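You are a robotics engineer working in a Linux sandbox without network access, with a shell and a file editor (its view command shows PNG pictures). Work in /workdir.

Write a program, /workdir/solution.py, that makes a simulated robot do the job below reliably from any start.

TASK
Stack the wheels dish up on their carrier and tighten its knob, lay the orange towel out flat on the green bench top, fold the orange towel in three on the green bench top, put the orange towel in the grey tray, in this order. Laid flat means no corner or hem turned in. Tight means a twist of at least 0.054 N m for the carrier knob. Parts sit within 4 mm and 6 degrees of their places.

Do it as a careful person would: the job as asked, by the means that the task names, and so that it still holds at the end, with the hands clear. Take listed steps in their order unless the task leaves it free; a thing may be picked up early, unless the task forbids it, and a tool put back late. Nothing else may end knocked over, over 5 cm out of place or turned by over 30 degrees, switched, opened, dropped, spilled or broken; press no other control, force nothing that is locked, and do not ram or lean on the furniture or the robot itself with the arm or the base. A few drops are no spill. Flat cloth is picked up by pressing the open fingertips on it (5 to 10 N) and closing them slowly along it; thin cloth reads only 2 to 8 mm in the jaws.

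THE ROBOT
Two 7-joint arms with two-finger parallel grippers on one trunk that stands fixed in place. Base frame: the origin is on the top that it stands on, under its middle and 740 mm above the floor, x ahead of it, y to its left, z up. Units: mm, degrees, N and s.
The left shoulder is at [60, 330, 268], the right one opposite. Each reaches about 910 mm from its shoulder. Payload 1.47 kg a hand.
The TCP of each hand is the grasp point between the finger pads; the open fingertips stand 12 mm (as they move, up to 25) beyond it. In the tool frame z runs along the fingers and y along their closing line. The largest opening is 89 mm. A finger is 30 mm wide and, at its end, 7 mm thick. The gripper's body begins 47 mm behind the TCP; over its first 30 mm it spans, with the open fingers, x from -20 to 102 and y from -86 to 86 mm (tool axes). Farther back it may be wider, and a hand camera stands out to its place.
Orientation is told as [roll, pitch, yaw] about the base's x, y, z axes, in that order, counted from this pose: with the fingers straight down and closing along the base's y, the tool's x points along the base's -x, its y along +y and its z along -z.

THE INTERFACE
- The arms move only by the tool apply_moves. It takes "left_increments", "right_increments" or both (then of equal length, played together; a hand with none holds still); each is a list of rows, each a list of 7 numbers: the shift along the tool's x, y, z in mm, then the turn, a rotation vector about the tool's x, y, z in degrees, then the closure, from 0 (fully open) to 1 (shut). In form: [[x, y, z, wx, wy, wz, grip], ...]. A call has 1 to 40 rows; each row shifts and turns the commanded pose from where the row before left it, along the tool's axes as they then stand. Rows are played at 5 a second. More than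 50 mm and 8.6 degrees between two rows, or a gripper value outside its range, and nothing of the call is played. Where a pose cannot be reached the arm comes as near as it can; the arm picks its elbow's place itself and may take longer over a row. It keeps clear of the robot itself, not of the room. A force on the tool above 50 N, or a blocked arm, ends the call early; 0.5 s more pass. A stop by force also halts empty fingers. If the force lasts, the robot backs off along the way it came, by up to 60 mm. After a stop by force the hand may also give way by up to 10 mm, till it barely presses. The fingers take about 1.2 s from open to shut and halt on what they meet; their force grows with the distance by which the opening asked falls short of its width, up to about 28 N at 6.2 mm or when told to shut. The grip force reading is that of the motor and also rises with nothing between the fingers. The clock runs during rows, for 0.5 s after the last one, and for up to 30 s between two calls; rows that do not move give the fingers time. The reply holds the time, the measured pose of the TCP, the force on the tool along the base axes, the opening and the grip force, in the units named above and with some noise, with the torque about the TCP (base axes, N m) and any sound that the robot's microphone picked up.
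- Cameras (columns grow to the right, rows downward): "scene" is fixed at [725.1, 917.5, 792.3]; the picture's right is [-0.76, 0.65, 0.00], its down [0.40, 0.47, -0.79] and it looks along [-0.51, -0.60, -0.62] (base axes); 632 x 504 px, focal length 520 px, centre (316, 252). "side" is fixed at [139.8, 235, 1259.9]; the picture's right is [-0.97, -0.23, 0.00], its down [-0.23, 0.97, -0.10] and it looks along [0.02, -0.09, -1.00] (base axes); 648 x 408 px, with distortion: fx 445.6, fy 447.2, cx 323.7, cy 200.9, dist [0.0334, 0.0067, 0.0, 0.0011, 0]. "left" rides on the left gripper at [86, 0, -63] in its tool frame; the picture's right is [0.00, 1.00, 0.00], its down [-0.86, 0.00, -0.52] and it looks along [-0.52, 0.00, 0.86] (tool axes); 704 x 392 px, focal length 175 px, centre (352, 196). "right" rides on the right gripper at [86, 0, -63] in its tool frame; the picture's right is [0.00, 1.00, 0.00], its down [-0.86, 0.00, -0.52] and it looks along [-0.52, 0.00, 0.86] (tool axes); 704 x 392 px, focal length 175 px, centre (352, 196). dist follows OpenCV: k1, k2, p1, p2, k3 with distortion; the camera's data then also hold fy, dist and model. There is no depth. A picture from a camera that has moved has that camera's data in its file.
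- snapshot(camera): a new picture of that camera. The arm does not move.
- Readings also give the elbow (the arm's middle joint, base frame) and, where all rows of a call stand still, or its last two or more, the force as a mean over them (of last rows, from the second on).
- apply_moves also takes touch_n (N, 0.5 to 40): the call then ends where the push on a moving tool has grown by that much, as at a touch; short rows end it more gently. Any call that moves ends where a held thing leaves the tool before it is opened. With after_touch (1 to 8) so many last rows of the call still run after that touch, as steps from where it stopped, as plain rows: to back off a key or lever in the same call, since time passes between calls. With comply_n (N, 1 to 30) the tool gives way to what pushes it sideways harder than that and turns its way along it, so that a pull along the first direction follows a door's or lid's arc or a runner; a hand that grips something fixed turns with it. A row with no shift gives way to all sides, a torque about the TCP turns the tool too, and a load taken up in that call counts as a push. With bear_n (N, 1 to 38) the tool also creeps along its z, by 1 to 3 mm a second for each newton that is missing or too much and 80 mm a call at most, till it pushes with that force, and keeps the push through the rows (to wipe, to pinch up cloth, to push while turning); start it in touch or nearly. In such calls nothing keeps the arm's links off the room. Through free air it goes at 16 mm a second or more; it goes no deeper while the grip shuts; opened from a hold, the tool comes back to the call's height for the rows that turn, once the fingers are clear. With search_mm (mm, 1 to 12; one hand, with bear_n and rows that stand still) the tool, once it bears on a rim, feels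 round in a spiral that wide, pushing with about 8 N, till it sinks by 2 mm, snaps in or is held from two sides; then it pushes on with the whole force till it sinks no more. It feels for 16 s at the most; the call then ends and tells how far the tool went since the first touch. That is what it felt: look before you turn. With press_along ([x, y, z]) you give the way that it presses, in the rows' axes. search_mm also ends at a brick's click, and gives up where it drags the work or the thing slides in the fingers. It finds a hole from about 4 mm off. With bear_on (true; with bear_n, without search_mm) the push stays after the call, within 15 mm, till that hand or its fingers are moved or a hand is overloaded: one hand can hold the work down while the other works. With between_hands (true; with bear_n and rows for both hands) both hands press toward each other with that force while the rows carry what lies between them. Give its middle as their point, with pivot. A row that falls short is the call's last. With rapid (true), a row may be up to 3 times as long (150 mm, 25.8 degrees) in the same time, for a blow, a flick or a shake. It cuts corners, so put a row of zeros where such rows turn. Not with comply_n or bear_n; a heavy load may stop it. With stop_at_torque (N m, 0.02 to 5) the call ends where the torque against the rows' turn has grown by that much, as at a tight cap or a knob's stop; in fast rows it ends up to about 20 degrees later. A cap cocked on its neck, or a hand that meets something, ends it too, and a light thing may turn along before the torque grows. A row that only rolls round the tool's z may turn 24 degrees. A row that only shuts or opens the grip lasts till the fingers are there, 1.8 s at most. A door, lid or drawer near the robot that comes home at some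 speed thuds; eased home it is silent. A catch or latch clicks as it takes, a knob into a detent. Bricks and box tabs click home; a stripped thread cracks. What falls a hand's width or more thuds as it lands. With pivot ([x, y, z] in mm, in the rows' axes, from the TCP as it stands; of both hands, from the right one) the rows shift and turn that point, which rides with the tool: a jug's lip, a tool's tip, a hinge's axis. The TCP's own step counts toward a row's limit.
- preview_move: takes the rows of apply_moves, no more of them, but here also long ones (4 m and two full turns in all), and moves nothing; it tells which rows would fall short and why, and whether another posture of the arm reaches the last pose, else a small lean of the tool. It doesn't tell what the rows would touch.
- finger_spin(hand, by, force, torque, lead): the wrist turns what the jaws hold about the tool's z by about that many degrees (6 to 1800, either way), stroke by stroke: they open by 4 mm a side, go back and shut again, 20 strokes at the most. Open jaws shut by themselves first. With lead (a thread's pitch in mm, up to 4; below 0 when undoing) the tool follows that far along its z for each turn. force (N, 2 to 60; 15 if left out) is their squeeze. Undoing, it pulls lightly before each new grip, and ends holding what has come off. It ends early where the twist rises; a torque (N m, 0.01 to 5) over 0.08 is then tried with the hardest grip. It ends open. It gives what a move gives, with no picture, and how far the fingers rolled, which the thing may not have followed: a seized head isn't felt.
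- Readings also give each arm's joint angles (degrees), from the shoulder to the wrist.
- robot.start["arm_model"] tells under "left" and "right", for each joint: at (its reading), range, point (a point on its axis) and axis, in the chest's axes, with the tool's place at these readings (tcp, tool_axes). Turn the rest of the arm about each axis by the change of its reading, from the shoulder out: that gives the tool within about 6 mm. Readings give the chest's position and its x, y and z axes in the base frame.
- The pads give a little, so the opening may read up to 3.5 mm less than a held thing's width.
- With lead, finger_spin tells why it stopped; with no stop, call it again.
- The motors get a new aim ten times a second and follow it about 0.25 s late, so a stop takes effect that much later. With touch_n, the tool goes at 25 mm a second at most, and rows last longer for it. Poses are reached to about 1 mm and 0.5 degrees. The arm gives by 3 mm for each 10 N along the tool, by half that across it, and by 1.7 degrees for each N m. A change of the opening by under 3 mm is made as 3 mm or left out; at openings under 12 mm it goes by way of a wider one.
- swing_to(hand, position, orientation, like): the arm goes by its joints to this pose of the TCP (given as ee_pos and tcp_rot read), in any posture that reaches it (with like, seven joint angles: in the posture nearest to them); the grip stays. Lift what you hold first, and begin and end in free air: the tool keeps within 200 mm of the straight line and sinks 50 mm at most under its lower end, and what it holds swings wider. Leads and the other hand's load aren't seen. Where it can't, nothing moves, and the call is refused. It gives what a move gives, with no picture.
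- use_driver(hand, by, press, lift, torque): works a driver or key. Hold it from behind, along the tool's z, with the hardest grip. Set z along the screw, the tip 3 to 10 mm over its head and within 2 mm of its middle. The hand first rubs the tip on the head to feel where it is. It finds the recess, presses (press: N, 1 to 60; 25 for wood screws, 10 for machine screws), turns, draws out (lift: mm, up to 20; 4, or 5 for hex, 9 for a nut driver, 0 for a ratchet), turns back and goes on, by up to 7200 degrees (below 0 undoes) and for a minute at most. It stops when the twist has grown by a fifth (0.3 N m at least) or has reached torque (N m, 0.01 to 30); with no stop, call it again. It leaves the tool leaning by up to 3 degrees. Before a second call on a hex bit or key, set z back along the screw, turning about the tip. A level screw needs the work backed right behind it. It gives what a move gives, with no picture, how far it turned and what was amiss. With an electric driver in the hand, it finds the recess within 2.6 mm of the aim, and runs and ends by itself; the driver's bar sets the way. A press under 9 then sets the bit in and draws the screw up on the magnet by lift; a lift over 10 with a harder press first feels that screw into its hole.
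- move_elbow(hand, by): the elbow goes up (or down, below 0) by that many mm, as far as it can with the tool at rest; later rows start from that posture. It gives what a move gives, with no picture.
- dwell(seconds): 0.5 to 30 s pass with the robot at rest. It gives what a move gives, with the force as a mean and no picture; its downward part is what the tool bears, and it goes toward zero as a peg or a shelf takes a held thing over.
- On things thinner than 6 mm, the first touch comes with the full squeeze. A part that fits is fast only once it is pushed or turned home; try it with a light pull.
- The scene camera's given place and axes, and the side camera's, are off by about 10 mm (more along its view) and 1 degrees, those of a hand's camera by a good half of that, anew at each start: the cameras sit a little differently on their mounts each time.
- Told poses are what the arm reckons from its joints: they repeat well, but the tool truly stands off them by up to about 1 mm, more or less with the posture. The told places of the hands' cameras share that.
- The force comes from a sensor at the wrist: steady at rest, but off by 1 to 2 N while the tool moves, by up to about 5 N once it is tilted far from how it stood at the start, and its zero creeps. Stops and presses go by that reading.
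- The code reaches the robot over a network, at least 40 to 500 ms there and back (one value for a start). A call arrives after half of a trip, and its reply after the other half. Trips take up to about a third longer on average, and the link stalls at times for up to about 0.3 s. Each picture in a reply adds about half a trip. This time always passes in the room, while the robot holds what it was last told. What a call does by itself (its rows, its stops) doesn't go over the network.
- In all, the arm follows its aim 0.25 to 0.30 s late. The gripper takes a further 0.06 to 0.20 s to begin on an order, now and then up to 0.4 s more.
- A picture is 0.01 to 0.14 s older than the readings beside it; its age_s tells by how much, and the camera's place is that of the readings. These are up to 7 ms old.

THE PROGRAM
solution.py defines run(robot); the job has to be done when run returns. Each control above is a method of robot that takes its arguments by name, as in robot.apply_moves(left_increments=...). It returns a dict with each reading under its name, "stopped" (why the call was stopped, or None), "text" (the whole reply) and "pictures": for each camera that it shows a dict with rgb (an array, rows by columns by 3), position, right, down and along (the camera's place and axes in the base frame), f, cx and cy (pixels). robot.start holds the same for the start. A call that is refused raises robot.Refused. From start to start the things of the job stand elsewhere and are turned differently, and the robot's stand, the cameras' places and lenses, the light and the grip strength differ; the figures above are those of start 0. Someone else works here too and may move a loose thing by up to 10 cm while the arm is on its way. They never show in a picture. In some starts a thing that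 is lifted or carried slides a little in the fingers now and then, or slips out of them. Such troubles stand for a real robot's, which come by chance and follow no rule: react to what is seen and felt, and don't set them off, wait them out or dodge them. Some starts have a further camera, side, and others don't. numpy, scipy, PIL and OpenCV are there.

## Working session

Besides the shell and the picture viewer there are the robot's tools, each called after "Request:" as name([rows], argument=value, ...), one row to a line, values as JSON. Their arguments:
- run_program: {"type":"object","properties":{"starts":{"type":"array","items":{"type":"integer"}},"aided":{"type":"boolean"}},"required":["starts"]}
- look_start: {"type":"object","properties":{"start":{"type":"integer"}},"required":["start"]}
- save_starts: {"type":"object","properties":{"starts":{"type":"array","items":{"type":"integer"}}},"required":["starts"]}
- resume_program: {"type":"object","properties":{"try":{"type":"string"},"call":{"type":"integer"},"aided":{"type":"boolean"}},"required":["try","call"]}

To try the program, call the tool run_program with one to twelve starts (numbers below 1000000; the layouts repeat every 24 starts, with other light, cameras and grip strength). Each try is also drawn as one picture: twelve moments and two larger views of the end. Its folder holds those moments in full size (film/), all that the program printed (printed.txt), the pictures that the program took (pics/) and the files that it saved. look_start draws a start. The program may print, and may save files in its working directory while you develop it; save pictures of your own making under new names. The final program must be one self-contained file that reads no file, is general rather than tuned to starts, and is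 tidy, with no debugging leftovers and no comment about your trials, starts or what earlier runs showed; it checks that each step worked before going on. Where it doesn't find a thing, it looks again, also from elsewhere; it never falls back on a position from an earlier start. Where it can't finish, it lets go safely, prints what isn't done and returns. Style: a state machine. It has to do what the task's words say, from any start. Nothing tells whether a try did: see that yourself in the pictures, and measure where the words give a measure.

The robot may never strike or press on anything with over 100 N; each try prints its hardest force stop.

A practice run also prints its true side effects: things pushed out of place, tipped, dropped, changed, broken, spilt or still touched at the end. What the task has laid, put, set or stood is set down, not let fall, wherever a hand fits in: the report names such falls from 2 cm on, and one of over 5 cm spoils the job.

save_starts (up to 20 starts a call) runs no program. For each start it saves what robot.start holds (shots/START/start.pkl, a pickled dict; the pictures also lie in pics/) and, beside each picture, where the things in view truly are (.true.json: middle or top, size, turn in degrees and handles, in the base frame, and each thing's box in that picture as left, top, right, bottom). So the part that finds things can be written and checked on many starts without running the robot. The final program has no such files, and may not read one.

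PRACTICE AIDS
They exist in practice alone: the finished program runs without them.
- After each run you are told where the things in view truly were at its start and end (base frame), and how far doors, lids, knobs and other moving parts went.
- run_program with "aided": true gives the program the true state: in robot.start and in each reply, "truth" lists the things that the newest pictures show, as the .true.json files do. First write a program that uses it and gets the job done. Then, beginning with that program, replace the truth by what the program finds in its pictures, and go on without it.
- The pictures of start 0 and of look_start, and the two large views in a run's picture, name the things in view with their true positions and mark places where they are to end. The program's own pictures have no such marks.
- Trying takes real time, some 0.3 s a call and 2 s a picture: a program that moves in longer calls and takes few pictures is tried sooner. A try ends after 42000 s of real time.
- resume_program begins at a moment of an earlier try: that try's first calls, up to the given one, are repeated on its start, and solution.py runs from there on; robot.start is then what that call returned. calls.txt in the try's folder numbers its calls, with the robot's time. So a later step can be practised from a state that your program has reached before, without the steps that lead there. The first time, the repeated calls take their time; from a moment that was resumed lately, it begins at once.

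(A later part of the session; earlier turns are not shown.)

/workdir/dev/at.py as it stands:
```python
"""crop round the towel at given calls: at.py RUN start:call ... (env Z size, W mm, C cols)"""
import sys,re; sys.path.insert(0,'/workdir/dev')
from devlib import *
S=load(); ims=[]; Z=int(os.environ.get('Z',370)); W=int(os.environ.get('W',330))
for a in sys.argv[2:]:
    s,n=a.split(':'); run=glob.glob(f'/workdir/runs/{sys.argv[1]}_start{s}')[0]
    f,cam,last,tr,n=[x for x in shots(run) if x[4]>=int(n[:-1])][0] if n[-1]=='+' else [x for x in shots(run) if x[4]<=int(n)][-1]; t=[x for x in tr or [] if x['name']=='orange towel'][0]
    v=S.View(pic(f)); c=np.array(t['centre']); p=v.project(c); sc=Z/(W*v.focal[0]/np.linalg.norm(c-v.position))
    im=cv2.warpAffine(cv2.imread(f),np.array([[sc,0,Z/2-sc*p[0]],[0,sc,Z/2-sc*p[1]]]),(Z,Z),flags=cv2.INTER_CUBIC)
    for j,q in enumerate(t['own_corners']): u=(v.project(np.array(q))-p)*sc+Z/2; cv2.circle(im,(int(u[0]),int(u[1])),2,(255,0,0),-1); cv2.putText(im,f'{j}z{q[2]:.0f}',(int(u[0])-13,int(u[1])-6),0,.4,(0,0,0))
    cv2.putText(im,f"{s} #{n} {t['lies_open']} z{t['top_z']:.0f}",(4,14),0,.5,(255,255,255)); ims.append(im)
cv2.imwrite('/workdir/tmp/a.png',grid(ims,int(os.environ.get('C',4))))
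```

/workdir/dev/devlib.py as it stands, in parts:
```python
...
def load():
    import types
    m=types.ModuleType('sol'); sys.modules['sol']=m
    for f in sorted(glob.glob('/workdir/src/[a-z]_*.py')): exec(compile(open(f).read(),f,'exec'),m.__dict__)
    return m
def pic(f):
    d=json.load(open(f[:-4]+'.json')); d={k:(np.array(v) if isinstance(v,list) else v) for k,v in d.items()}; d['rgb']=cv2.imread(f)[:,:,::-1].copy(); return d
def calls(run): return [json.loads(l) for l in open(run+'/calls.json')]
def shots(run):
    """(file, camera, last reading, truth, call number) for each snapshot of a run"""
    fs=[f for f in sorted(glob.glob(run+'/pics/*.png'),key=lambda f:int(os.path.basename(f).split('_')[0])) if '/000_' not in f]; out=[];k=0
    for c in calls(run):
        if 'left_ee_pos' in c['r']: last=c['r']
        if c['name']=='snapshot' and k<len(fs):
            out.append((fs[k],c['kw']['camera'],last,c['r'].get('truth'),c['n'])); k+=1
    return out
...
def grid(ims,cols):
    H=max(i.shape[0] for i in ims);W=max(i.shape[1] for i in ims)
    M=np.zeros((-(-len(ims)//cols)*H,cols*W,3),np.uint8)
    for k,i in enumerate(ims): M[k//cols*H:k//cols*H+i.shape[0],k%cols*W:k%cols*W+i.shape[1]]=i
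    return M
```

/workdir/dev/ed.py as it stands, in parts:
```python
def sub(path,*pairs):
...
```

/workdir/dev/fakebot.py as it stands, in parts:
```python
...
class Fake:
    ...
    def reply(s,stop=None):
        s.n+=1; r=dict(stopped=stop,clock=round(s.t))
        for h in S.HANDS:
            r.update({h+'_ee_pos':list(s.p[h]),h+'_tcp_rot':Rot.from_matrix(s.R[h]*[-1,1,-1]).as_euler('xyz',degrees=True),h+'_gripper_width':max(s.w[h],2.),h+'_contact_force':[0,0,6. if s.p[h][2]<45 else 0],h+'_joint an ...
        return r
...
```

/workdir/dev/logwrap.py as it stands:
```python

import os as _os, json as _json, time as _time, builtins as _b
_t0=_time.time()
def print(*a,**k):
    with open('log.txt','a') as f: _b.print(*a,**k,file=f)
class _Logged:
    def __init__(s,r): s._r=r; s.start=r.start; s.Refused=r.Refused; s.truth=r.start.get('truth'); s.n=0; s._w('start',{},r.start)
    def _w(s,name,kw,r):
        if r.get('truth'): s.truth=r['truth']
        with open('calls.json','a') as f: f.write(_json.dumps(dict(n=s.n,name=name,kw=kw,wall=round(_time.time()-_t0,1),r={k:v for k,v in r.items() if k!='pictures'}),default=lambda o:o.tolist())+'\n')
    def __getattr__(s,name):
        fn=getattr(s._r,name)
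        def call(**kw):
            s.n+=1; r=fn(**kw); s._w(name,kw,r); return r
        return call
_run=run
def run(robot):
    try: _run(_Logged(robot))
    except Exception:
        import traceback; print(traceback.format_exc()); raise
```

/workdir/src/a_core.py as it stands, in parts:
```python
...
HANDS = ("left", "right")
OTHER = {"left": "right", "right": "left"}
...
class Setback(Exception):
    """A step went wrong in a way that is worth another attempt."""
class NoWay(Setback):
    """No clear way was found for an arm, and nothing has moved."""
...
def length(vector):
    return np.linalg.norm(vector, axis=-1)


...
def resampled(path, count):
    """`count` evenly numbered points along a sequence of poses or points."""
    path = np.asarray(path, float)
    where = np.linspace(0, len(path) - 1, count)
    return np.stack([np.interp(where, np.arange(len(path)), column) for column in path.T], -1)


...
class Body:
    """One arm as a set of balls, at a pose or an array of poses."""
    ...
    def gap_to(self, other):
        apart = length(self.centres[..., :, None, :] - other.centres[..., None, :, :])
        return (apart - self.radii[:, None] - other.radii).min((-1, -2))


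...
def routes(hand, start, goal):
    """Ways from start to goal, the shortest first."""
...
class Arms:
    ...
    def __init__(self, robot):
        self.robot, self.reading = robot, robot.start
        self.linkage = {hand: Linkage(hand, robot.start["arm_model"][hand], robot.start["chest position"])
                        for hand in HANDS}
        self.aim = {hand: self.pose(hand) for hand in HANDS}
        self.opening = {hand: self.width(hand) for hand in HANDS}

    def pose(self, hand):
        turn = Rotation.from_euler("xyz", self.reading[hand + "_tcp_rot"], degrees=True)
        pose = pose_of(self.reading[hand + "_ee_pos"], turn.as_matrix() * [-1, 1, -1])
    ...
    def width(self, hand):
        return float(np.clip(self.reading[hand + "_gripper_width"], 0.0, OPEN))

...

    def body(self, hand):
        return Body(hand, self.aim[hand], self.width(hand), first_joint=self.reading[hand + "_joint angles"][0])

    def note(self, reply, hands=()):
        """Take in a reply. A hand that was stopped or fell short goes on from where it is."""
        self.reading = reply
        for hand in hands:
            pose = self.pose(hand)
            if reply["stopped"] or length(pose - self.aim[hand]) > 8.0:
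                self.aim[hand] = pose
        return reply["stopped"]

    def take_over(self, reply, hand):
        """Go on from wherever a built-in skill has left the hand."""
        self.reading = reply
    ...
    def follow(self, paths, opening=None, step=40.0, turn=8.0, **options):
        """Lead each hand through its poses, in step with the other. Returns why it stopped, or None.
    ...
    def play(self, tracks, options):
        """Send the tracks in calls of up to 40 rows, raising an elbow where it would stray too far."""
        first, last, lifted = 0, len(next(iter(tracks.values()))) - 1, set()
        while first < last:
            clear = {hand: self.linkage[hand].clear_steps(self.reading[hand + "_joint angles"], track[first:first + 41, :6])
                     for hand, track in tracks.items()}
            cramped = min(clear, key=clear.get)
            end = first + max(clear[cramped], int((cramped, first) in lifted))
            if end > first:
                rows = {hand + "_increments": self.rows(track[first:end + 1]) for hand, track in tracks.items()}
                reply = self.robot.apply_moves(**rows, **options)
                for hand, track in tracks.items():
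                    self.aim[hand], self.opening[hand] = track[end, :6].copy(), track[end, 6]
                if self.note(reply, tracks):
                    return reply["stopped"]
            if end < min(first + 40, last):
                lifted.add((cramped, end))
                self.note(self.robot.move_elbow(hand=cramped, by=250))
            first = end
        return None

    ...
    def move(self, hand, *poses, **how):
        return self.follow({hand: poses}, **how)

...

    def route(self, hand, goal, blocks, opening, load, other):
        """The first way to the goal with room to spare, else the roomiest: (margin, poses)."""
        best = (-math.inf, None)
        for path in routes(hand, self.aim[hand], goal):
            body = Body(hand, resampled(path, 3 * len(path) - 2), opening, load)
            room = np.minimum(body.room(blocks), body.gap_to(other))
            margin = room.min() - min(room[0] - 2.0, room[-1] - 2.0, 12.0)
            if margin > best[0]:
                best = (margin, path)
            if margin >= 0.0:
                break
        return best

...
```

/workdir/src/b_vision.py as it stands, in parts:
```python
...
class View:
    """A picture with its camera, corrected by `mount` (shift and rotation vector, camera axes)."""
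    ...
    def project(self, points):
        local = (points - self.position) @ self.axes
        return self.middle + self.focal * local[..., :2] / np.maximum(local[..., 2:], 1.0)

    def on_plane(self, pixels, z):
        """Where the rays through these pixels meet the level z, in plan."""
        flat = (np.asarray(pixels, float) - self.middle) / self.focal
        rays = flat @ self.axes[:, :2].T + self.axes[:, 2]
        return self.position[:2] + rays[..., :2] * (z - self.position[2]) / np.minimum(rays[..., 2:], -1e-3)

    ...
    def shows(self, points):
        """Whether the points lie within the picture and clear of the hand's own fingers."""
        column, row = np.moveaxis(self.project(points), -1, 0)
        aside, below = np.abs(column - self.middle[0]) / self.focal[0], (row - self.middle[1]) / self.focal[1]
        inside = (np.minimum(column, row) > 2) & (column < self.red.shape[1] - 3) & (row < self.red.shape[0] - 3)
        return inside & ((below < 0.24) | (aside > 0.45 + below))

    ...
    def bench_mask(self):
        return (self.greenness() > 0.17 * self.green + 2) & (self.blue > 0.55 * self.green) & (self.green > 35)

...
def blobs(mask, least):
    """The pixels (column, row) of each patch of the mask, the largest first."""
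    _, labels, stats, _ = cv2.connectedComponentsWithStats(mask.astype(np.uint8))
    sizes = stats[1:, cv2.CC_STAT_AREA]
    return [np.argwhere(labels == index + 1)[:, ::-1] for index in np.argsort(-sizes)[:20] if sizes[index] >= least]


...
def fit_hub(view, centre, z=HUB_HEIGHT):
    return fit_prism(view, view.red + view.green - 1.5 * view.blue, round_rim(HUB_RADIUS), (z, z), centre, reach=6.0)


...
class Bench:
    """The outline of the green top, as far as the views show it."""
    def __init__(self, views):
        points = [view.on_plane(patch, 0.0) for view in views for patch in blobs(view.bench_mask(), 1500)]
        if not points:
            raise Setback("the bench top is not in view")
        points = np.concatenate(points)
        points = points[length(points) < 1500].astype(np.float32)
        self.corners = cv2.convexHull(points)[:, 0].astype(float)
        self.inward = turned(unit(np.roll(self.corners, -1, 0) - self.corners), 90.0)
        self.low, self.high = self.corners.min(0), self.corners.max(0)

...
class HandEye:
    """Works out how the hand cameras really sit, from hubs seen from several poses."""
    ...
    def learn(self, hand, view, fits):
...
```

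```bash
cd /workdir; python3 dev/show.py 008_start17 162 178 r | cut -c1-170; grep -m2 -A1 "DEV corners" runs/008_start17/log.txt | head -3| cut -c1-250; Z=480 W=420 C=2 python3 dev/at.py 008 17:161 17:170
```

```text
162 t=360 apply_ left=4 right=4 rapid=True |r [281.3 -118.8 205.7] [1 1 -105] w33.9 F[-0.4 -0.3 0.2] Tz0.0 g0  
163 t=361 move_e hand=right by=250 |r [281.3 -118.9 205.6] [1 1 -105] w33.9 F[-0.3 -0.1 0.0] Tz0.0 g0  right hand out of reach, approached as far as the arm can: row 1
164 t=363 apply_ left=1 right=1 rapid=True |r [276.4 -129.8 196.0] [2 2 -110] w33.9 F[-0.1 -0.3 0.2] Tz0.0 g0  
165 t=364 move_e hand=right by=250 |r [276.4 -129.8 195.9] [2 2 -110] w33.9 F[-0.1 -0.4 0.1] Tz0.01 g0  right hand out of reach, approached as far as the arm can: row 1
166 t=365 apply_ left=1 right=1 rapid=True |r [272.2 -140.5 186.1] [2 2 -114] w33.9 F[-0.1 -0.4 0.1] Tz0.02 g0  
167 t=366 move_e hand=right by=250 |r [272.2 -140.3 186.8] [2 2 -114] w33.9 F[-0.4 -0.2 0.2] Tz0.01 g0  right hand out of reach, approached as far as the arm can: row 1
168 t=368 apply_ left=1 right=1 rapid=True |r [267.6 -151.3 177.1] [2 3 -119] w33.9 F[-0.1 -0.2 0.2] Tz0.01 g0  
169 t=369 move_e hand=right by=250 |r [267.5 -151.2 177.1] [2 3 -119] w33.9 F[-0.2 -0.3 0.2] Tz0.01 g0  right hand out of reach, approached as far as the arm can: row 1
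170 t=371 apply_ left=1 right=1 rapid=True |r [263.8 -162.1 167.1] [2 3 -123] w33.9 F[-0.2 -0.1 0.2] Tz0.01 g0  
171 t=372 move_e hand=right by=250 |r [263.9 -162.1 167.1] [2 3 -123] w33.9 F[-0.3 -0.1 0.1] Tz0.01 g0  right hand out of reach, approached as far as the arm can: row 1
172 t=375 apply_ left=9 right=9 rapid=True |r [323.7 -171.8 88.4] [0 7 -160] w33.9 F[-0.4 -0.1 0.2] Tz0.01 g0  
173 snap camera=left  
174 t=378 apply_ left=8 right=8 |r [323.9 -171.5 30.4] [0 7 -160] w33.9 F[-2.1 -0.9 3.4] Tz-0.01 g0  
175 t=379 apply_ left=1 right=1 |r [324.4 -171.9 30.3] [0 7 -160] w33.9 F[-2.5 -1.5 6.8] Tz0.0 g1  
176 t=387 apply_ left=5 right=5 |r [324.3 -172.3 30.7] [-0 7 -161] w3.9 F[-1.5 -1.3 5.3] Tz-0.26 g28  
177 t=394 apply_ left=21 right=21 |r [263.0 -120.8 389.8] [-9 -8 -136] w3.9 F[-0.3 0.2 -3.3] Tz-0.01 g28  
178 t=397 apply_ left=29 right=29 touch_n=2.0 |r [247.6 -147.3 388.9] [-9 -8 -136] w3.9 F[0.7 1.1 -3.3] Tz-0.04 g28 stopped in row 13 (right hand): the force on the tool 
DEV corners [(np.float64(2.1), -41), (np.float64(1.5), -71), (np.float64(1.4), -43), (np.float64(1.3), -3), (np.float64(1.0), -45)]
DEV pinch [array([419., -18.,  24.,  38.,   0.,   0.]), array([ 324., -172.,   29.,   20.,   -7.,   -3.])]
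--
```

View /workdir/tmp/a.png

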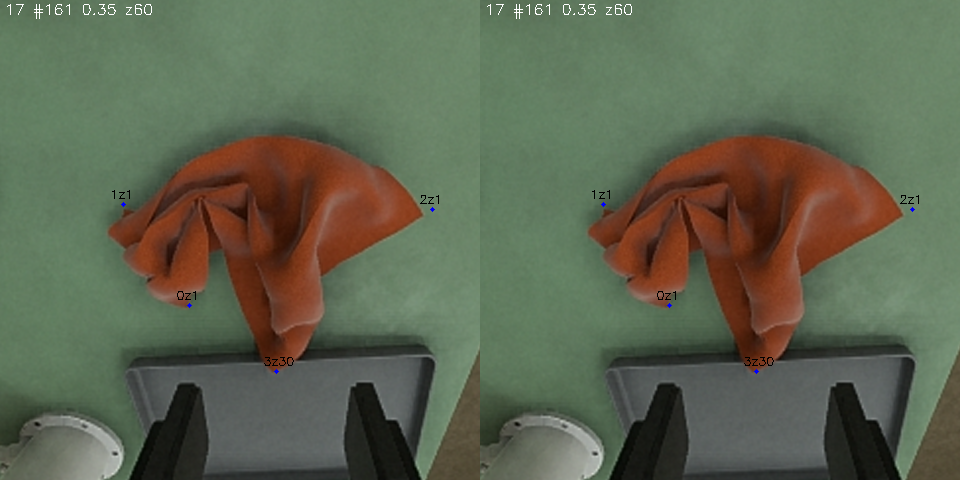

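```bash
cd /workdir; cat > tmp/b1.py <<'E'
import sys; sys.path.insert(0,'/workdir/dev')
from devlib import *
S=load(); ims=[]
for f,cam,last,tr,n in shots('runs/008_start3'):
    if 213<n<252:
        v=S.View(pic(f))
        try: b=S.Bench([v]); print(n,cam,v.position,b.low,b.high)
        except Exception as e: print(n,e)
        im=cv2.imread(f); m=v.bench_mask(); im[m]=im[m]*0.6+np.array([0,100,0])*0.4+np.array([60,0,0]); cv2.putText(im,str(n),(5,20),0,.7,(255,255,255)); ims.append(cv2.resize(im,None,fx=.7,fy=.7))
cv2.imwrite('tmp/a.png',grid(ims[:6],2))
E
python3 tmp/b1.py
```

```text
235 left [325.7 531.4 382.3] [-191.5 -946. ] [556.1 436.3]
236 right [ 337.3 -202.1  389.6] [-186. -345.] [550.2 444.2]
249 left [328.1 203.  381.7] [-189.8 -913.5] [551.4 323. ]
250 right [ 329.7 -535.5  382.4] [-313.4 -653. ] [ 978.7 1211. ]
```

View /workdir/tmp/a.png

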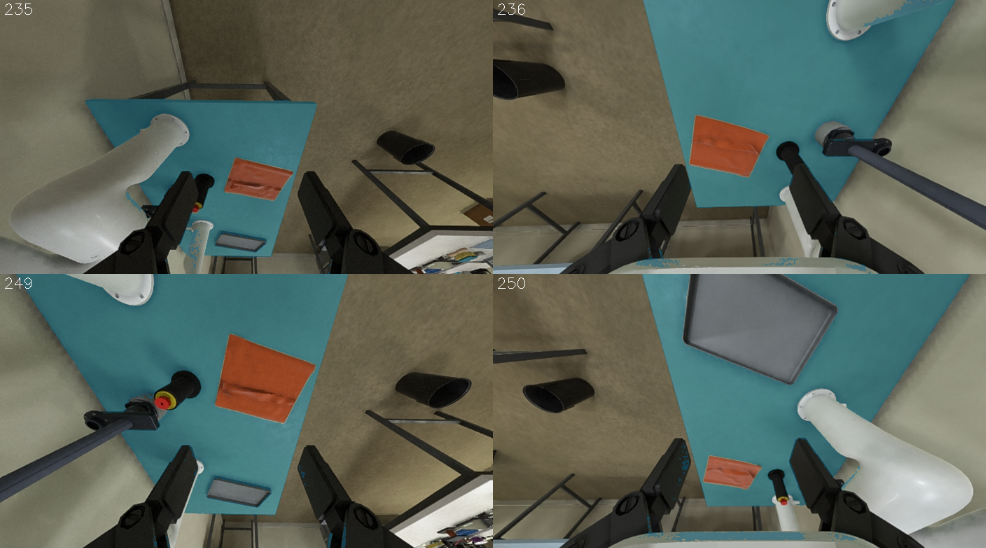

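```bash
cd /workdir; python3 dev/story.py 008 0 2 18 14 | cut -c1-150
```

```text
== 0 => #151 0.34 z55 84 249 169 130 | 239 180 34
 LIFT#151 t262 span 274 same -75 => #164 0.7 z29 140 306 158 278 | 370 201 69
 LIFT#166 t317 span 174 same 10 => #181 0.94 z18 230 303 213 345 | 352 257 93 | 224 217 0 1 342 334
 SMOO#185 t373 194 45.0 -4 => #193 0.98 z14 236 336 237 348 | 358 256 97 | 250 234 0 2 346 334
 SMOO#197 t394 193 30.0 -4 => #207 0.98 z12 238 336 240 349 | 357 257 96 | 251 234 0 1 346 335
 SMOO#211 t419 193 0.0 -4
 LIFT#211 t419 span 224 same 10 => #230 0.97 z15 235 320 242 341 | 349 260 95 | 249 246 0 6 339 319
 SMOO#238 t492 191 45.0 -3 => #246 0.99 z10 240 337 245 348 | 356 257 97 | 252 243 0 0 345 335
 SMOO#250 t518 191 20.0 -7 => #261 0.99 z10 240 336 245 348 | 356 257 97 | 251 244 0 0 346 333
 FOLD#265 t544 11 -9 227 197 V3 0 [0, 0] w [8.1 2.9] w [2.9 2.9] => #283 0.58 z22 230 142 246 131 | 259 202 54
 LIFT#283 t571 span 227 same 190 => #299 0.52 z23 235 55 247 51 | 265 188 51
 LIFT#301 t625 !! LIFT_TOWEL: the towel slipped out !! LAY_TOWEL: stopped in row 4 (right hand): the held thing left the tool => #332 0.24 z48 136 41 
 LIFT#332 t694 span 168 same 190 => #348 0.45 z34 184 117 147 75 | 280 196 45
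 LIFT#350 t754 w [0.  2.9] => #368 0.46 z32 172 120 148 69 | 288 196 46
 LIFT#368 t788 span 0 same 550 => #378 0.3 z41 40 166 131 65 | 283 152 30
 LIFT#380 t838 span 165 same 10 => #394 0.49 z43 182 204 204 170 | 280 235 48 !! Not done: lay the towel out flat, fold the towel in three, put the to
== 2 => #138 0.37 z73 96 268 179 156 | 251 191 37
 LIFT#138 t283 span 207 same 40 => #166 0.93 z20 244 318 241 337 | 343 260 92 | 256 246 0 11 335 317
 SMOO#170 t363 219 45.0 -10 => #180 0.99 z9 242 331 251 352 | 355 257 96 | 254 249 0 0 349 329
 SMOO#184 t394 220 15.0 -5 => #195 1.0 z9 244 332 251 354 | 355 257 97 | 253 249 0 0 350 330
 SMOO#199 t426 220 0.0 -3
 LIFT#199 t426 span 220 same 40 => #220 0.98 z13 243 330 245 348 | 350 258 96 | 254 247 0 0 343 328
 SMOO#224 t490 220 45.0 -10 => #236 0.99 z12 242 333 247 352 | 353 258 97 | 255 247 0 0 348 330
 SMOO#240 t523 221 10.0 -3
 LIFT#240 t523 span 219 same 40 => #259 0.98 z14 241 332 242 345 | 351 257 95 | 252 244 0 0 341 328
 SMOO#263 t586 221 45.0 -10 => #277 0.99 z14 243 333 247 349 | 353 259 96 | 254 245 0 0 346 331
 FOLD#281 t621 221 0 216 185 V1 0 [0, 0] w [2.6 2.9] w [2.6 3.5] => #297 0.62 z23 243 139 244 110 | 261 217 57
 FOLD#297 t654 410 -22 145 167 V1 1 [30, 0] w [0.  2.6] !! CHECK_TOWEL: the right arm fell short of its goal => #322 0.61 z22 237 135 246 107 | 262 21
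 FOLD#322 t698 409 -37 215 164 V1 1 [60, 0] w [0.  2.9] => #334 0.61 z22 240 139 246 104 | 264 216 58
 FOLD#334 t720 409 -38 217 150 V0 1 [60, 0] w [1.3 3.8] w [0.6 2.9] => #352 0.4 z22 240 128 242 61 | 260 180 37
 LIFT#352 t758 span 352 same -45 => #382 0.32 z36 204 153 167 158 | 333 139 29
 LIFT#384 t845 span 340 same 135 => #403 0.63 z27 172 272 199 343 | 364 214 61
 LIFT#405 t922 span 213 same 40 => #434 0.88 z27 240 279 236 339 | 336 259 86 !! Not done: lay the towel out flat, fold the towel in three, put the to
== 18
  !! 107 PICK_PART: the knob is not where it was => #179 0.42 z46 112 275 146 191 | 297 172 42
 LIFT#179 t328 span 228 same 5 => #193 0.88 z35 234 335 250 299 | 367 271 91
 LIFT#193 t378 span 230 same 5 => #206 0.85 z29 236 327 199 319 | 357 269 87
 LIFT#208 t423 span 234 same 185 => #220 0.99 z13 248 344 255 347 | 356 262 98 | 252 251 0 4 343 344
 SMOO#224 t476 365 0.0 0
 LIFT#224 t476 span 228 same 5 => #247 0.98 z16 252 335 253 343 | 354 269 99 | 259 268 2 2 338 332
 SMOO#251 t535 186 0.0 -14
 LIFT#251 t535 span 225 same 185 => #267 0.99 z11 248 345 254 344 | 357 266 99
 LIFT#267 t584 span 233 same 5 => #291 0.98 z15 252 339 252 346 | 353 268 99 | 257 264 1 2 342 337
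 SMOO#295 t639 185 0.0 -15
 LIFT#295 t639 span 231 same 185 => #310 0.98 z14 242 341 254 344 | 352 262 97 | 254 245 0 3 338 343
 SMOO#314 t689 365 5.0 0
 LIFT#314 t689 span 231 same 5 => #333 0.97 z15 249 338 251 345 | 351 266 98 | 254 262 0 3 342 334
 SMOO#337 t741 185 0.0 -14
 LIFT#337 t741 span 231 same 185 => #349 0.98 z13 245 348 251 339 | 359 265 100
 LIFT#349 t788 w [0.4] => #359 0.99 z12 245 348 253 345 | 357 263 100 | 255 249 0 0 346 341
 SMOO#363 t818 362 5.0 0
 FOLD#363 t818 182 0 231 185 V1 0 [0, 0] w [2.  1.3] w [2.  0.7] => #382 0.69 z27 247 120 221 320 | 301 260 67
 LIFT#382 t847 span 267 same 0 => #397 0.64 z23 172 112 241 282 | 295 272 63
 LIFT#397 t900 span 251 same 5 => #431 0.66 z32 201 27 240 284 | 312 275 68 !! Not done: lay the towel out flat, fold the towel in three, put the tow
== 14 => #135 0.42 z50 105 265 222 114 | 242 220 43
 LIFT#135 t271 span 223 same -45 => #163 0.97 z15 255 346 250 331 MOVED tray | 347 260 95 | 248 256 0 3 331 345
 SMOO#167 t352 140 10.0 -16
 LIFT#167 t352 span 227 same 135 => #177 0.99 z11 252 346 252 347 MOVED tray | 347 258 96 | 250 250 0 0 341 340
 SMOO#181 t406 316 30.0 -4 => #189 1.0 z10 252 351 255 355 | 352 258 97 | 253 249 0 0 347 349
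 SMOO#193 t429 315 0.0 -4
 LIFT#193 t429 span 227 same -45 => #208 0.96 z16 220 291 252 338 | 349 259 94 | 253 259 0 2 333 301
 SMOO#212 t482 136 25.0 -4 => #220 0.98 z10 225 297 255 347 MOVED tray | 350 262 96 | 257 253 0 0 343 305
 SMOO#224 t510 135 10.0 -6
 LIFT#224 t510 span 226 same -45 => #237 0.98 z16 250 341 251 342 MOVED tray | 346 261 95 | 248 258 0 3 336 337
 SMOO#241 t559 135 10.0 -6
 LIFT#241 t559 span 219 same 135 => #251 0.99 z12 254 342 253 345 | 347 261 96 | 253 254 0 0 337 338
 SMOO#255 t605 315 45.0 -7 => #267 1.0 z8 255 352 255 351 MOVED tray | 355 261 99 | 253 251 0 0 349 349
 FOLD#271 t637 135 -4 229 169 V0 0 [0, 0] w [2.9 2.9] w [2.9 2.9] => #285 0.67 z18 256 123 251 136 MOVED tray | 262 230 63
 FOLD#285 t668 313 -3 225 164 V0 1 [0, -15] w [3.6 2.3] w [2.9 2.3] => #298 0.34 z24 248 73 252 104 | 261 117 31
 STOW#298 t696 w [2.3] => #335 0.47 z41 50 223 252 201 | 261 214 45
 PAT_#336 t774 | 260 208 43 !! Not done: put the towel in the tray
```

```bash
cd /workdir; cat > dev/corner.py <<'E'
"""zoom on the four true corners: corner.py RUN start:call ... (best of the next 3 snapshots)"""
import sys; sys.path.insert(0,'/workdir/dev')
from devlib import *
S=load(); ims=[]; Z=int(os.environ.get('Z',200)); W=int(os.environ.get('W',90))
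for a in sys.argv[2:]:
    s,n=a.split(':'); run=glob.glob(f'/workdir/runs/{sys.argv[1]}_start{s}')[0]
    sh=[x for x in shots(run) if x[4]>=int(n)][:3]
    t=[x for x in sh[0][3] if x['name']=='orange towel'][0]
    for j,q in enumerate(np.array(t['own_corners'])):
        vs=[(S.View(pic(x[0])),x[0]) for x in sh]; v,f=min(vs,key=lambda p:np.linalg.norm(p[0].position-q)+1000*(not p[0].shows(q)))
        p=v.project(q); sc=Z/(W*v.focal[0]/((q-v.position)@v.axes[:,2]))
        im=cv2.warpAffine(cv2.imread(f),np.array([[sc,0,Z/2-sc*p[0]],[0,sc,Z/2-sc*p[1]]]),(Z,Z),flags=cv2.INTER_CUBIC)
        cv2.circle(im,(Z//2,Z//2),2,(255,0,0),-1); cv2.putText(im,f"{s}#{n} c{j} {q[0]:.0f},{q[1]:.0f} z{q[2]:.0f}",(3,12),0,.4,(255,255,255)); ims.append(im)
cv2.imwrite('/workdir/tmp/a.png',grid(ims,4))
E
python3 dev/corner.py 008 0:246 2:195 17:351 14:220 14:267
```

```text
(no output)
```

View /workdir/tmp/a.png

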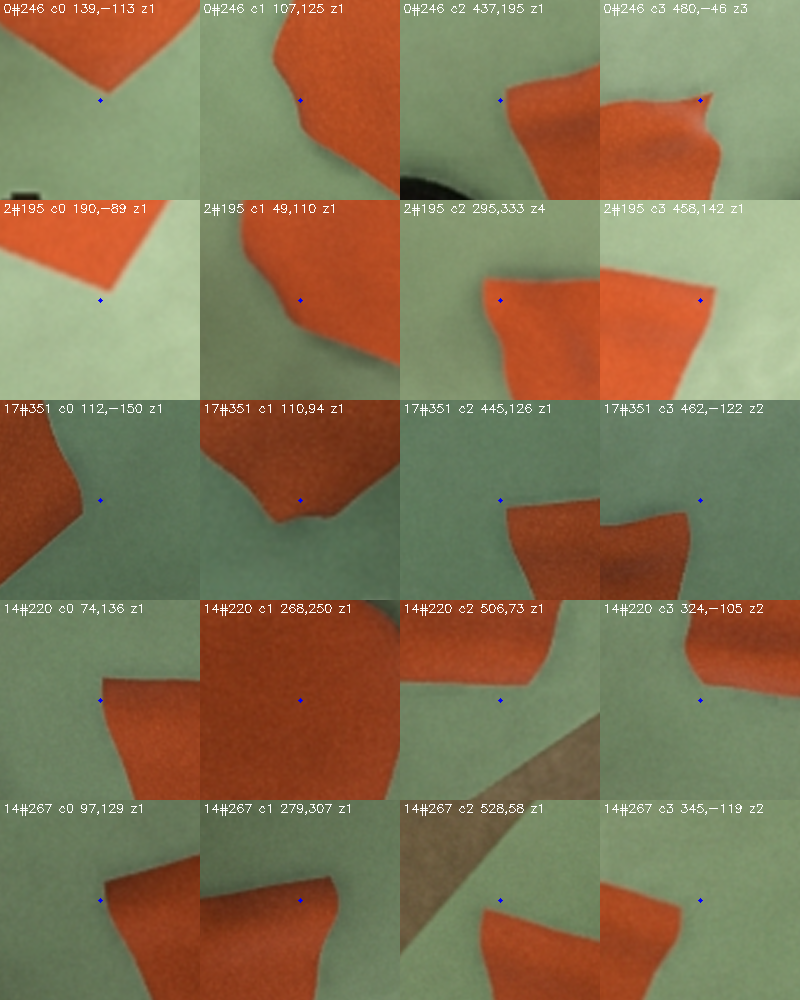

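```bash
cd /workdir; python3 dev/show.py 008_start3 211 224 lrj | cut -c1-330; python3 dev/show.py 008_start4 387 391 lrj | cut -c1-330; sed -n '198,202p' runs/008_start3/calls.txt | cut -c1-120
```

```text
211 snap camera=scene  
212 t=507 apply_ left=10 right=10 |l [466.9 33.7 102.9] [0 0 -153] w16.5 J[32 16 4 120 -1 45 64] E[167 259 536] |r [268.7 98.3 104.0] [0 -0 -64] w15.6 J[64 11 -0 125 -0 44 -52] E[107 -233 545]  
213 t=510 apply_ left=5 rapid=True |l [366.9 3.2 214.4] [0 -0 -124] w16.5 J[39 -4 8 123 1 60 102] E[82 303 564]  left hand out of reach, approached as far as the arm can: row 4 (row 4: the arm would meet the other arm; short by 38.0 mm and 7.0 degrees)
214 t=512 apply_ right=15 rapid=True |r [306.1 74.5 110.4] [0 -0 -71] w15.6 J[114 18 -57 125 21 47 -65] E[53 -204 538]  right hand out of reach, approached as far as the arm can: row 1 (row 1: the arm would meet the other arm; short by 22.0 mm and 4.0 degrees)
215 t=514 apply_ left=2 |l [368.8 2.7 213.8] [0 -0 -124] w38.7 J[39 -3 8 123 1 60 102] E[84 302 563]  
216 t=516 apply_ right=5 |r [303.4 75.9 125.9] [0 -2 -71] w39.6 J[117 17 -60 124 18 50 -63] E[49 -210 540]  right hand out of reach, approached as far as the arm can: row 3 (row 3: the arm would meet the other arm; short by 15.0 mm and 0.0 degrees)
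217 t=517 apply_ left=4 right=4 rapid=True |l [370.3 1.0 218.3] [-0 -0 -124] w58.1 J[39 -2 8 121 1 61 102] E[86 300 563] |r [301.5 77.9 125.9] [1 -2 -71] w57.2 J[118 18 -60 123 17 50 -62] E[47 -208 539] stopped in row 1 (left hand): the arm was blocked (hand on the other a left hand out of reach, approached as far as the arm can
218 t=519 apply_ left=2 |l [370.2 0.1 219.0] [-1 -0 -124] w81.6 J[39 -2 8 121 1 62 102] E[88 299 563]  
219 t=520 apply_ right=4 |r [298.9 77.8 131.6] [1 -3 -70] w88.9 J[119 17 -61 123 15 51 -60] E[46 -211 540]  right hand out of reach, approached as far as the arm can: row 2 (row 2: the arm would meet the other arm; short by 6.0 mm and 0.0 degrees)
220 t=521 apply_ left=10 right=10 rapid=True |l [389.2 22.6 228.3] [-2 1 -131] w88.9 J[37 -2 6 119 -1 65 93] E[89 301 563] |r [300.2 85.0 137.5] [0 -6 -70] w88.9 J[118 20 -60 119 15 55 -60] E[42 -199 535] stopped in row 2 (right hand): the force on the tool passed its limit  right hand out of reach, approached as far as the arm 
221 t=522 apply_ left=2 |l [386.2 20.4 227.8] [-1 1 -131] w88.9 J[37 -2 7 120 -1 64 93] E[88 301 563]  
222 t=524 apply_ right=3 |r [297.9 86.3 156.1] [0 -5 -70] w88.9 J[119 17 -61 118 13 58 -59] E[46 -210 540]  right hand out of reach, approached as far as the arm can: row 3 (row 3: the arm would meet the other arm; short by 19.0 mm and 0.0 degrees)
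223 t=527 apply_ left=6 right=6 rapid=True |l [423.3 85.2 238.3] [-2 0 -136] w88.9 J[127 -40 -75 118 -40 80 110] E[208 444 500] |r [305.3 74.5 171.5] [2 -6 -78] w88.9 J[123 15 -66 118 9 59 -49] E[49 -224 546] stopped in row 3 (right hand): the force on the tool passed its limit  
224 t=528 apply_ left=2 |l [422.9 82.5 235.4] [-2 0 -135] w88.9 J[128 -39 -76 117 -39 79 110] E[208 439 502]  
387 t=874 apply_ left=1 right=1 |l [243.6 309.5 30.5] [-0 -22 -125] w15.9 J[-6 -17 -2 173 23 43 27] E[23 328 563] |r [127.0 145.1 26.6] [0 0 54] w15.7 J[45 27 37 125 -28 36 -133] E[158 -188 511]  
388 t=875 apply_ left=1 right=1 |l [243.4 309.5 30.6] [-0 -22 -125] w15.7 J[-6 -18 -2 173 23 43 27] E[22 328 563] |r [127.0 145.1 26.6] [0 0 54] w15.7 J[45 27 37 125 -28 36 -133] E[158 -188 511]  
389 t=878 apply_ left=7 right=7 |l [211.8 334.7 30.3] [-0 -23 -125] w15.7 J[-40 -25 29 176 34 51 11] E[13 256 552] |r [93.9 165.8 27.1] [-0 -0 54] w15.7 J[50 30 37 121 -29 38 -128] E[152 -171 502]  
390 t=879 apply_ left=5 right=5 |l [211.6 334.5 30.5] [-0 -22 -125] w15.7 J[-40 -26 29 176 34 51 12] E[11 255 552] |r [94.1 165.8 27.1] [0 -0 54] w15.9 J[50 30 37 121 -29 38 -128] E[153 -172 502] stopped in row 3 (left hand): the arm was blocked (arm near the other  left hand out of reach, approached as far as the arm can: row 2
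391 t=885 apply_ right=22 rapid=True |r [358.0 -639.4 240.1] [-0 -0 134] w15.9 J[-22 -9 -23 124 -3 64 3] E[56 -351 565]  
198 478.5 s snapshot
199 482.3 s apply_moves
200 482.6 s snapshot
201 489.9 s apply_moves
202 490.2 s snapshot
```

```bash
cd /workdir; cat dev/ed.py dev/build.sh dev/dryall.sh; cat > tmp/m1.py <<'E'
import sys; sys.path.insert(0,'/workdir/dev')
from devlib import *
S=load(); out={}
for s in sys.argv[1:]:
    he=S.HandEye(); run=f'runs/008_start{s}'
    for f,cam,last,tr,n in shots(run):
        ws=[np.array(t['centre'][:2]) for t in tr or [] if 'wheel' in t['name'] and 'carrier' not in t['name'] and 'centre' in t and abs(t['centre'][2]-13)<2]
        if not ws or n>130: continue
        v=S.View(pic(f),he.mount[cam]); fits=[S.fit_hub(v,w) for w in ws]
        he.learn(cam,v,[x for x in fits if abs(x.grown)<2.5])
    out[int(s)]={h:he.mount[h].round(3).tolist() for h in he.mount}
out['model']=calls('runs/008_start3')[0]['r']['arm_model']
json.dump(out,open('dev/mounts.json','w')); print({k:v for k,v in out.items() if k!='model'})
E
python3 tmp/m1.py 3 14 17 0 2 18
```

```text
def sub(path,*pairs):
    p='/workdir/src/'+path; s=open(p).read()
    for a,b in zip(pairs[::2],pairs[1::2]):
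        if isinstance(a,tuple):
            i=s.index(a[0]); j=s.index(a[1],i+1) if a[1] else len(s); s=s[:i]+b+s[j:]
        else:
            assert s.count(a)==1,(s.count(a),a); s=s.replace(a,b)
    open(p,'w').write(s)
#!/bin/bash
# build.sh dev|final
cd /workdir
if [ "$1" = final ]; then cat src/[a-z]_*.py | grep -v '"DEV\|# DEV' > solution.py; else cat src/[a-z]_*.py dev/logwrap.py $2 > solution.py; fi
python3 -m py_compile solution.py && wc -l solution.py
#!/bin/bash
cd /workdir
(timeout 550 python3 dev/dry.py q 0 1 2 3 4 5 6 7 8 9 > tmp/d1.txt 2>&1 &  timeout 550 python3 dev/dry.py q 10 11 12 13 14 15 16 17 18 19 > tmp/d2.txt 2>&1; wait); cat tmp/d1.txt tmp/d2.txt | sed 's/_TOWEL//g' | cut -c1-260
{3: {'left': [-1.212, -3.967, 3.823, 0.112, -0.099, -0.062], 'right': [-1.113, 1.712, 1.903, 0.261, 0.223, 0.139]}, 14: {'left': [7.142, -2.765, -1.589, 0.178, 0.341, 0.049], 'right': [-4.868, 3.193, 9.671, 0.119, -0.279, -0.024]}, 17: {'left': [-0.355, -1.932, 6.185, -0.063, 0.278, 0.041], 'right': [1.314, 0.09, -7.792, 0.096, 0.402, 0.064]}, 0: {'left': [-5.186, 2.569, 1.487, -0.245, 0.442, -0.167], 'right': [4.128, 1.354, -5.608, 0.131, 0.097, 0.388]}, 2: {'left': [0.531, 0.657, 11.54, -0.336, -0.077, -0.358], 'right': [-2.704, 0.107, -1.21, -0.037, 0.492, 0.425]}, 18: {'left': [-3.691, -0.582, -7.71, 0.154, -0.045, 0.205], 'right': [-2.106, 6.882, 5.242, 0.149, 0.439, 0.079]}}
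```

```bash
cd /workdir; cat > tmp/e.py <<'E'
import sys; sys.path.insert(0,'/workdir/dev')
from ed import sub
sub('a_core.py',
'''        self.opening = {hand: self.width(hand) for hand in HANDS}

    def pose''','''        self.opening = {hand: self.width(hand) for hand in HANDS}
        self.was_hindered = False  # on the last way through free air; the next one is then felt out slowly

    def pose''',
'''    def body(self, hand):''','''    def is_clamping(self, hand):
        """Whether the shut jaws squeeze harder than soft cloth of this thickness would let them."""
        return self.reading[hand + "_finger_force"] > 11.0 + 2.0 * self.width(hand)

    def body(self, hand):''',
'''                    return reply["stopped"]
            if end < min''','''                    return reply["stopped"]
                if any(length(self.aim[hand][:3] - track[end, :3]) > 35.0 for hand, track in tracks.items()):
                    return "an arm fell short"
            if end < min''',
'''            end = first + max(clear[cramped], int((cramped, first) in lifted))''',
'''            end = min(first + max(clear[cramped], 4 * ((cramped, first) in lifted)), last)''',
('    def route(self',None),'''    def route(self, hand, goal, blocks, opening, load, other, apart):
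        """The first way with room to spare that stays `apart` from the other arm, else the roomiest: (margin, poses)."""
        best = (-math.inf, None)
        for path in routes(hand, self.aim[hand], goal):
            body = Body(hand, resampled(path, 3 * len(path) - 2), opening, load)
            room = body.room(blocks)
            margin = min(room.min() - min(room[0] - 2.0, room[-1] - 2.0, 12.0), body.gap_to(other).min() - apart)
            if margin > best[0]:
                best = (margin, path)
            if margin >= 0.0:
                break
        return best

    def stages(self, goals, blocks, opening, load):
        """The paths to the goals: both hands at once where they keep apart, else one after the other."""
        wide = {hand: max(self.width(hand), opening or 0.0) for hand in HANDS}
        now = {hand: self.body(hand) for hand in HANDS}
        then = {hand: Body(hand, goals[hand], wide[hand]) if hand in goals else now[hand] for hand in HANDS}
        apart = min(now["left"].gap_to(now["right"]), then["left"].gap_to(then["right"]), 45.0) - 4.0

        def way(hand, bodies):
            return self.route(hand, goals[hand], blocks, wide[hand], load, bodies[OTHER[hand]], apart)

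        late = {hand: way(hand, then) for hand in goals}
        count = max(len(path) for _, path in late.values())
        stages = [{hand: resampled(path, count) for hand, (_, path) in late.items()}]
        margin = min(margin for margin, _ in late.values())
        if len(goals) == 2:
            gaps = Body("left", stages[0]["left"], wide["left"]).gap_to(Body("right", stages[0]["right"], wide["right"]))
            if gaps.min() < apart or margin < 0.0:
                early = {hand: way(hand, now) for hand in HANDS}
                lead = max(HANDS, key=lambda hand: min(early[hand][0], late[OTHER[hand]][0]))
                margin = min(early[lead][0], late[OTHER[lead]][0])
                stages = [{lead: early[lead][1]}, {OTHER[lead]: late[OTHER[lead]][1]}]
        if margin < -12.0:
            raise NoWay("there is no clear way for the arm")
        return stages

    def travel(self, goals, blocks, opening=None, load=0.0):
        """Bring one hand or both through free air to their goals."""
        pace = dict(rapid=True, step=45.0, turn=15.0) if load else dict(rapid=True, step=70.0, turn=23.0)
        pace = dict(step=12.0, turn=4.0, touch_n=12.0) if self.was_hindered else pace
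        for stage in self.stages(goals, blocks, opening, load) if goals else []:
            self.was_hindered = True
            stopped = self.follow({hand: [*path[1:], path[-1]] for hand, path in stage.items()}, opening, **pace)
            if stopped:
                raise Setback(stopped)
            for hand in stage:
                if length(self.pose(hand) - goals[hand]) > 8.0:
                    self.move(hand, goals[hand], step=15.0, turn=4.0, touch_n=12.0)
                if length(self.pose(hand) - goals[hand]) > 8.0:
                    raise Setback(f"the {hand} arm fell short of its goal")
            self.was_hindered = False
''')
sub('b_vision.py',
('        points = [view.on_plane(patch, 0.0) for view in views','        self.corners = cv2.convexHull'),
'''        below = []
        for view in views:
            for patch in blobs(view.bench_mask(), 1500):
                points = np.pad(view.on_plane(patch, 0.0), ((0, 0), (0, 1)))
                below.append(points[view.shows(points) & (length(points - view.position) < 1.9 * view.position[2]), :2])
        if sum(map(len, below)) < 1500:
            raise Setback("the bench top is not in view")
        points = np.concatenate(below).astype(np.float32)
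''')
E
python3 tmp/e.py; cat > tmp/b2.py <<'E'
import sys; sys.path.insert(0,'/workdir/dev')
from devlib import *
S=load(); M=json.load(open('dev/mounts.json'))
for s in ('3','14','18','2'):
    sh=shots(f'runs/008_start{s}'); b=S.Bench([S.View(pic(x[0]),np.array(M[s][x[1]])) for x in sh[:4]]); print(s,b.low,b.high,b.margin(np.array([[535.,-300],[535,0],[535,300]])))
sh=[x for x in shots('runs/008_start3') if 213<x[4]<252]; b=S.Bench([S.View(pic(x[0]),np.array(M['3'][x[1]])) for x in sh[:4]]); print(b.low,b.high,b.margin(np.array([[535.,-300],[535,0],[535,300]])))
ex=[]
for run in glob.glob('runs/00[78]_*'):
    C=calls(run)
    for p,c in zip(C,C[1:]):
        for h in('left','right'):
            rows=c['kw'].get(h+'_increments')
            if rows and rows[-1][6]==1 and rows[0][6]<1 and len(rows)>=5 and c['r'][h+'_gripper_width']<20: ex.append((round(c['r'][h+'_finger_force']-2*c['r'][h+'_gripper_width'],1),c['r'][h+'_gripper_width'],run[5:],c['n']))
print(len(ex),sorted(ex)[-8:])
E
python3 tmp/b2.py; grep "tray moved" runs/008_start14/log.txt | sed 's/np.float64//g; s/\(\.[0-9]\)[0-9]*/\1/g' | cut -c1-220
```

```text
3 [   8.4 -869.6] [540. 434.] [4.9 5.  5. ]
14 [  11.8 -867.3] [540.6 432.3] [4.3 4.9 5.4]
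18 [   9.4 -469.1] [539.2 828.4] [3.8 4.2 4.2]
2 [   9.3 -868.3] [538.4 432.3] [3.4 3.4 3.3]
[-187.3 -650.8] [542.1 439.6] [6.5 6.9 6.2]
349 [(23.4, 2.3, '008_start14', 291), (23.8, 2.3, '008_start18', 229), (23.9, 2.0, '007_start80', 86), (24.0, 2.0, '007_start80', 86), (24.5, 1.7, '008_start4', 293), (24.7, 1.6, '008_start0', 308), (24.8, 1.6, '008_start18', 342), (25.3, 1.6, '008_start18', 255)]
DEV tray moved Fit(centre=array([ 302.2, -623.3]), angle=(-26.7), grown=(-2.8), share=(0.9)) Fit(centre=array([ 298.4, -643.4]), angle=(-26.7), grown=(-4.7), share=(0.6))
DEV tray moved Fit(centre=array([ 298.4, -643.4]), angle=(-26.7), grown=(-4.7), share=(0.6)) Fit(centre=array([ 309.1, -612.1]), angle=(-27.3), grown=(-4.0), share=(0.5))
DEV tray moved Fit(centre=array([ 309.1, -612.1]), angle=(-27.3), grown=(-4.0), share=(0.5)) Fit(centre=array([ 303.5, -629.5]), angle=(-26.5), grown=(-2.6), share=(0.6))
DEV tray moved Fit(centre=array([ 303.5, -629.5]), angle=(-26.5), grown=(-2.6), share=(0.6)) Fit(centre=array([ 308.9, -611.0]), angle=(-27.5), grown=(-4.5), share=(0.5))
DEV tray moved Fit(centre=array([ 308.9, -611.0]), angle=(-27.5), grown=(-4.5), share=(0.5)) Fit(centre=array([ 299.3, -646.3]), angle=(-26.2), grown=(-4.8), share=(0.7))
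DEV tray moved Fit(centre=array([ 299.3, -646.3]), angle=(-26.2), grown=(-4.8), share=(0.7)) Fit(centre=array([ 300.2, -625.4 ]), angle=(-26.4), grown=(-4.2), share=(0.6))
```

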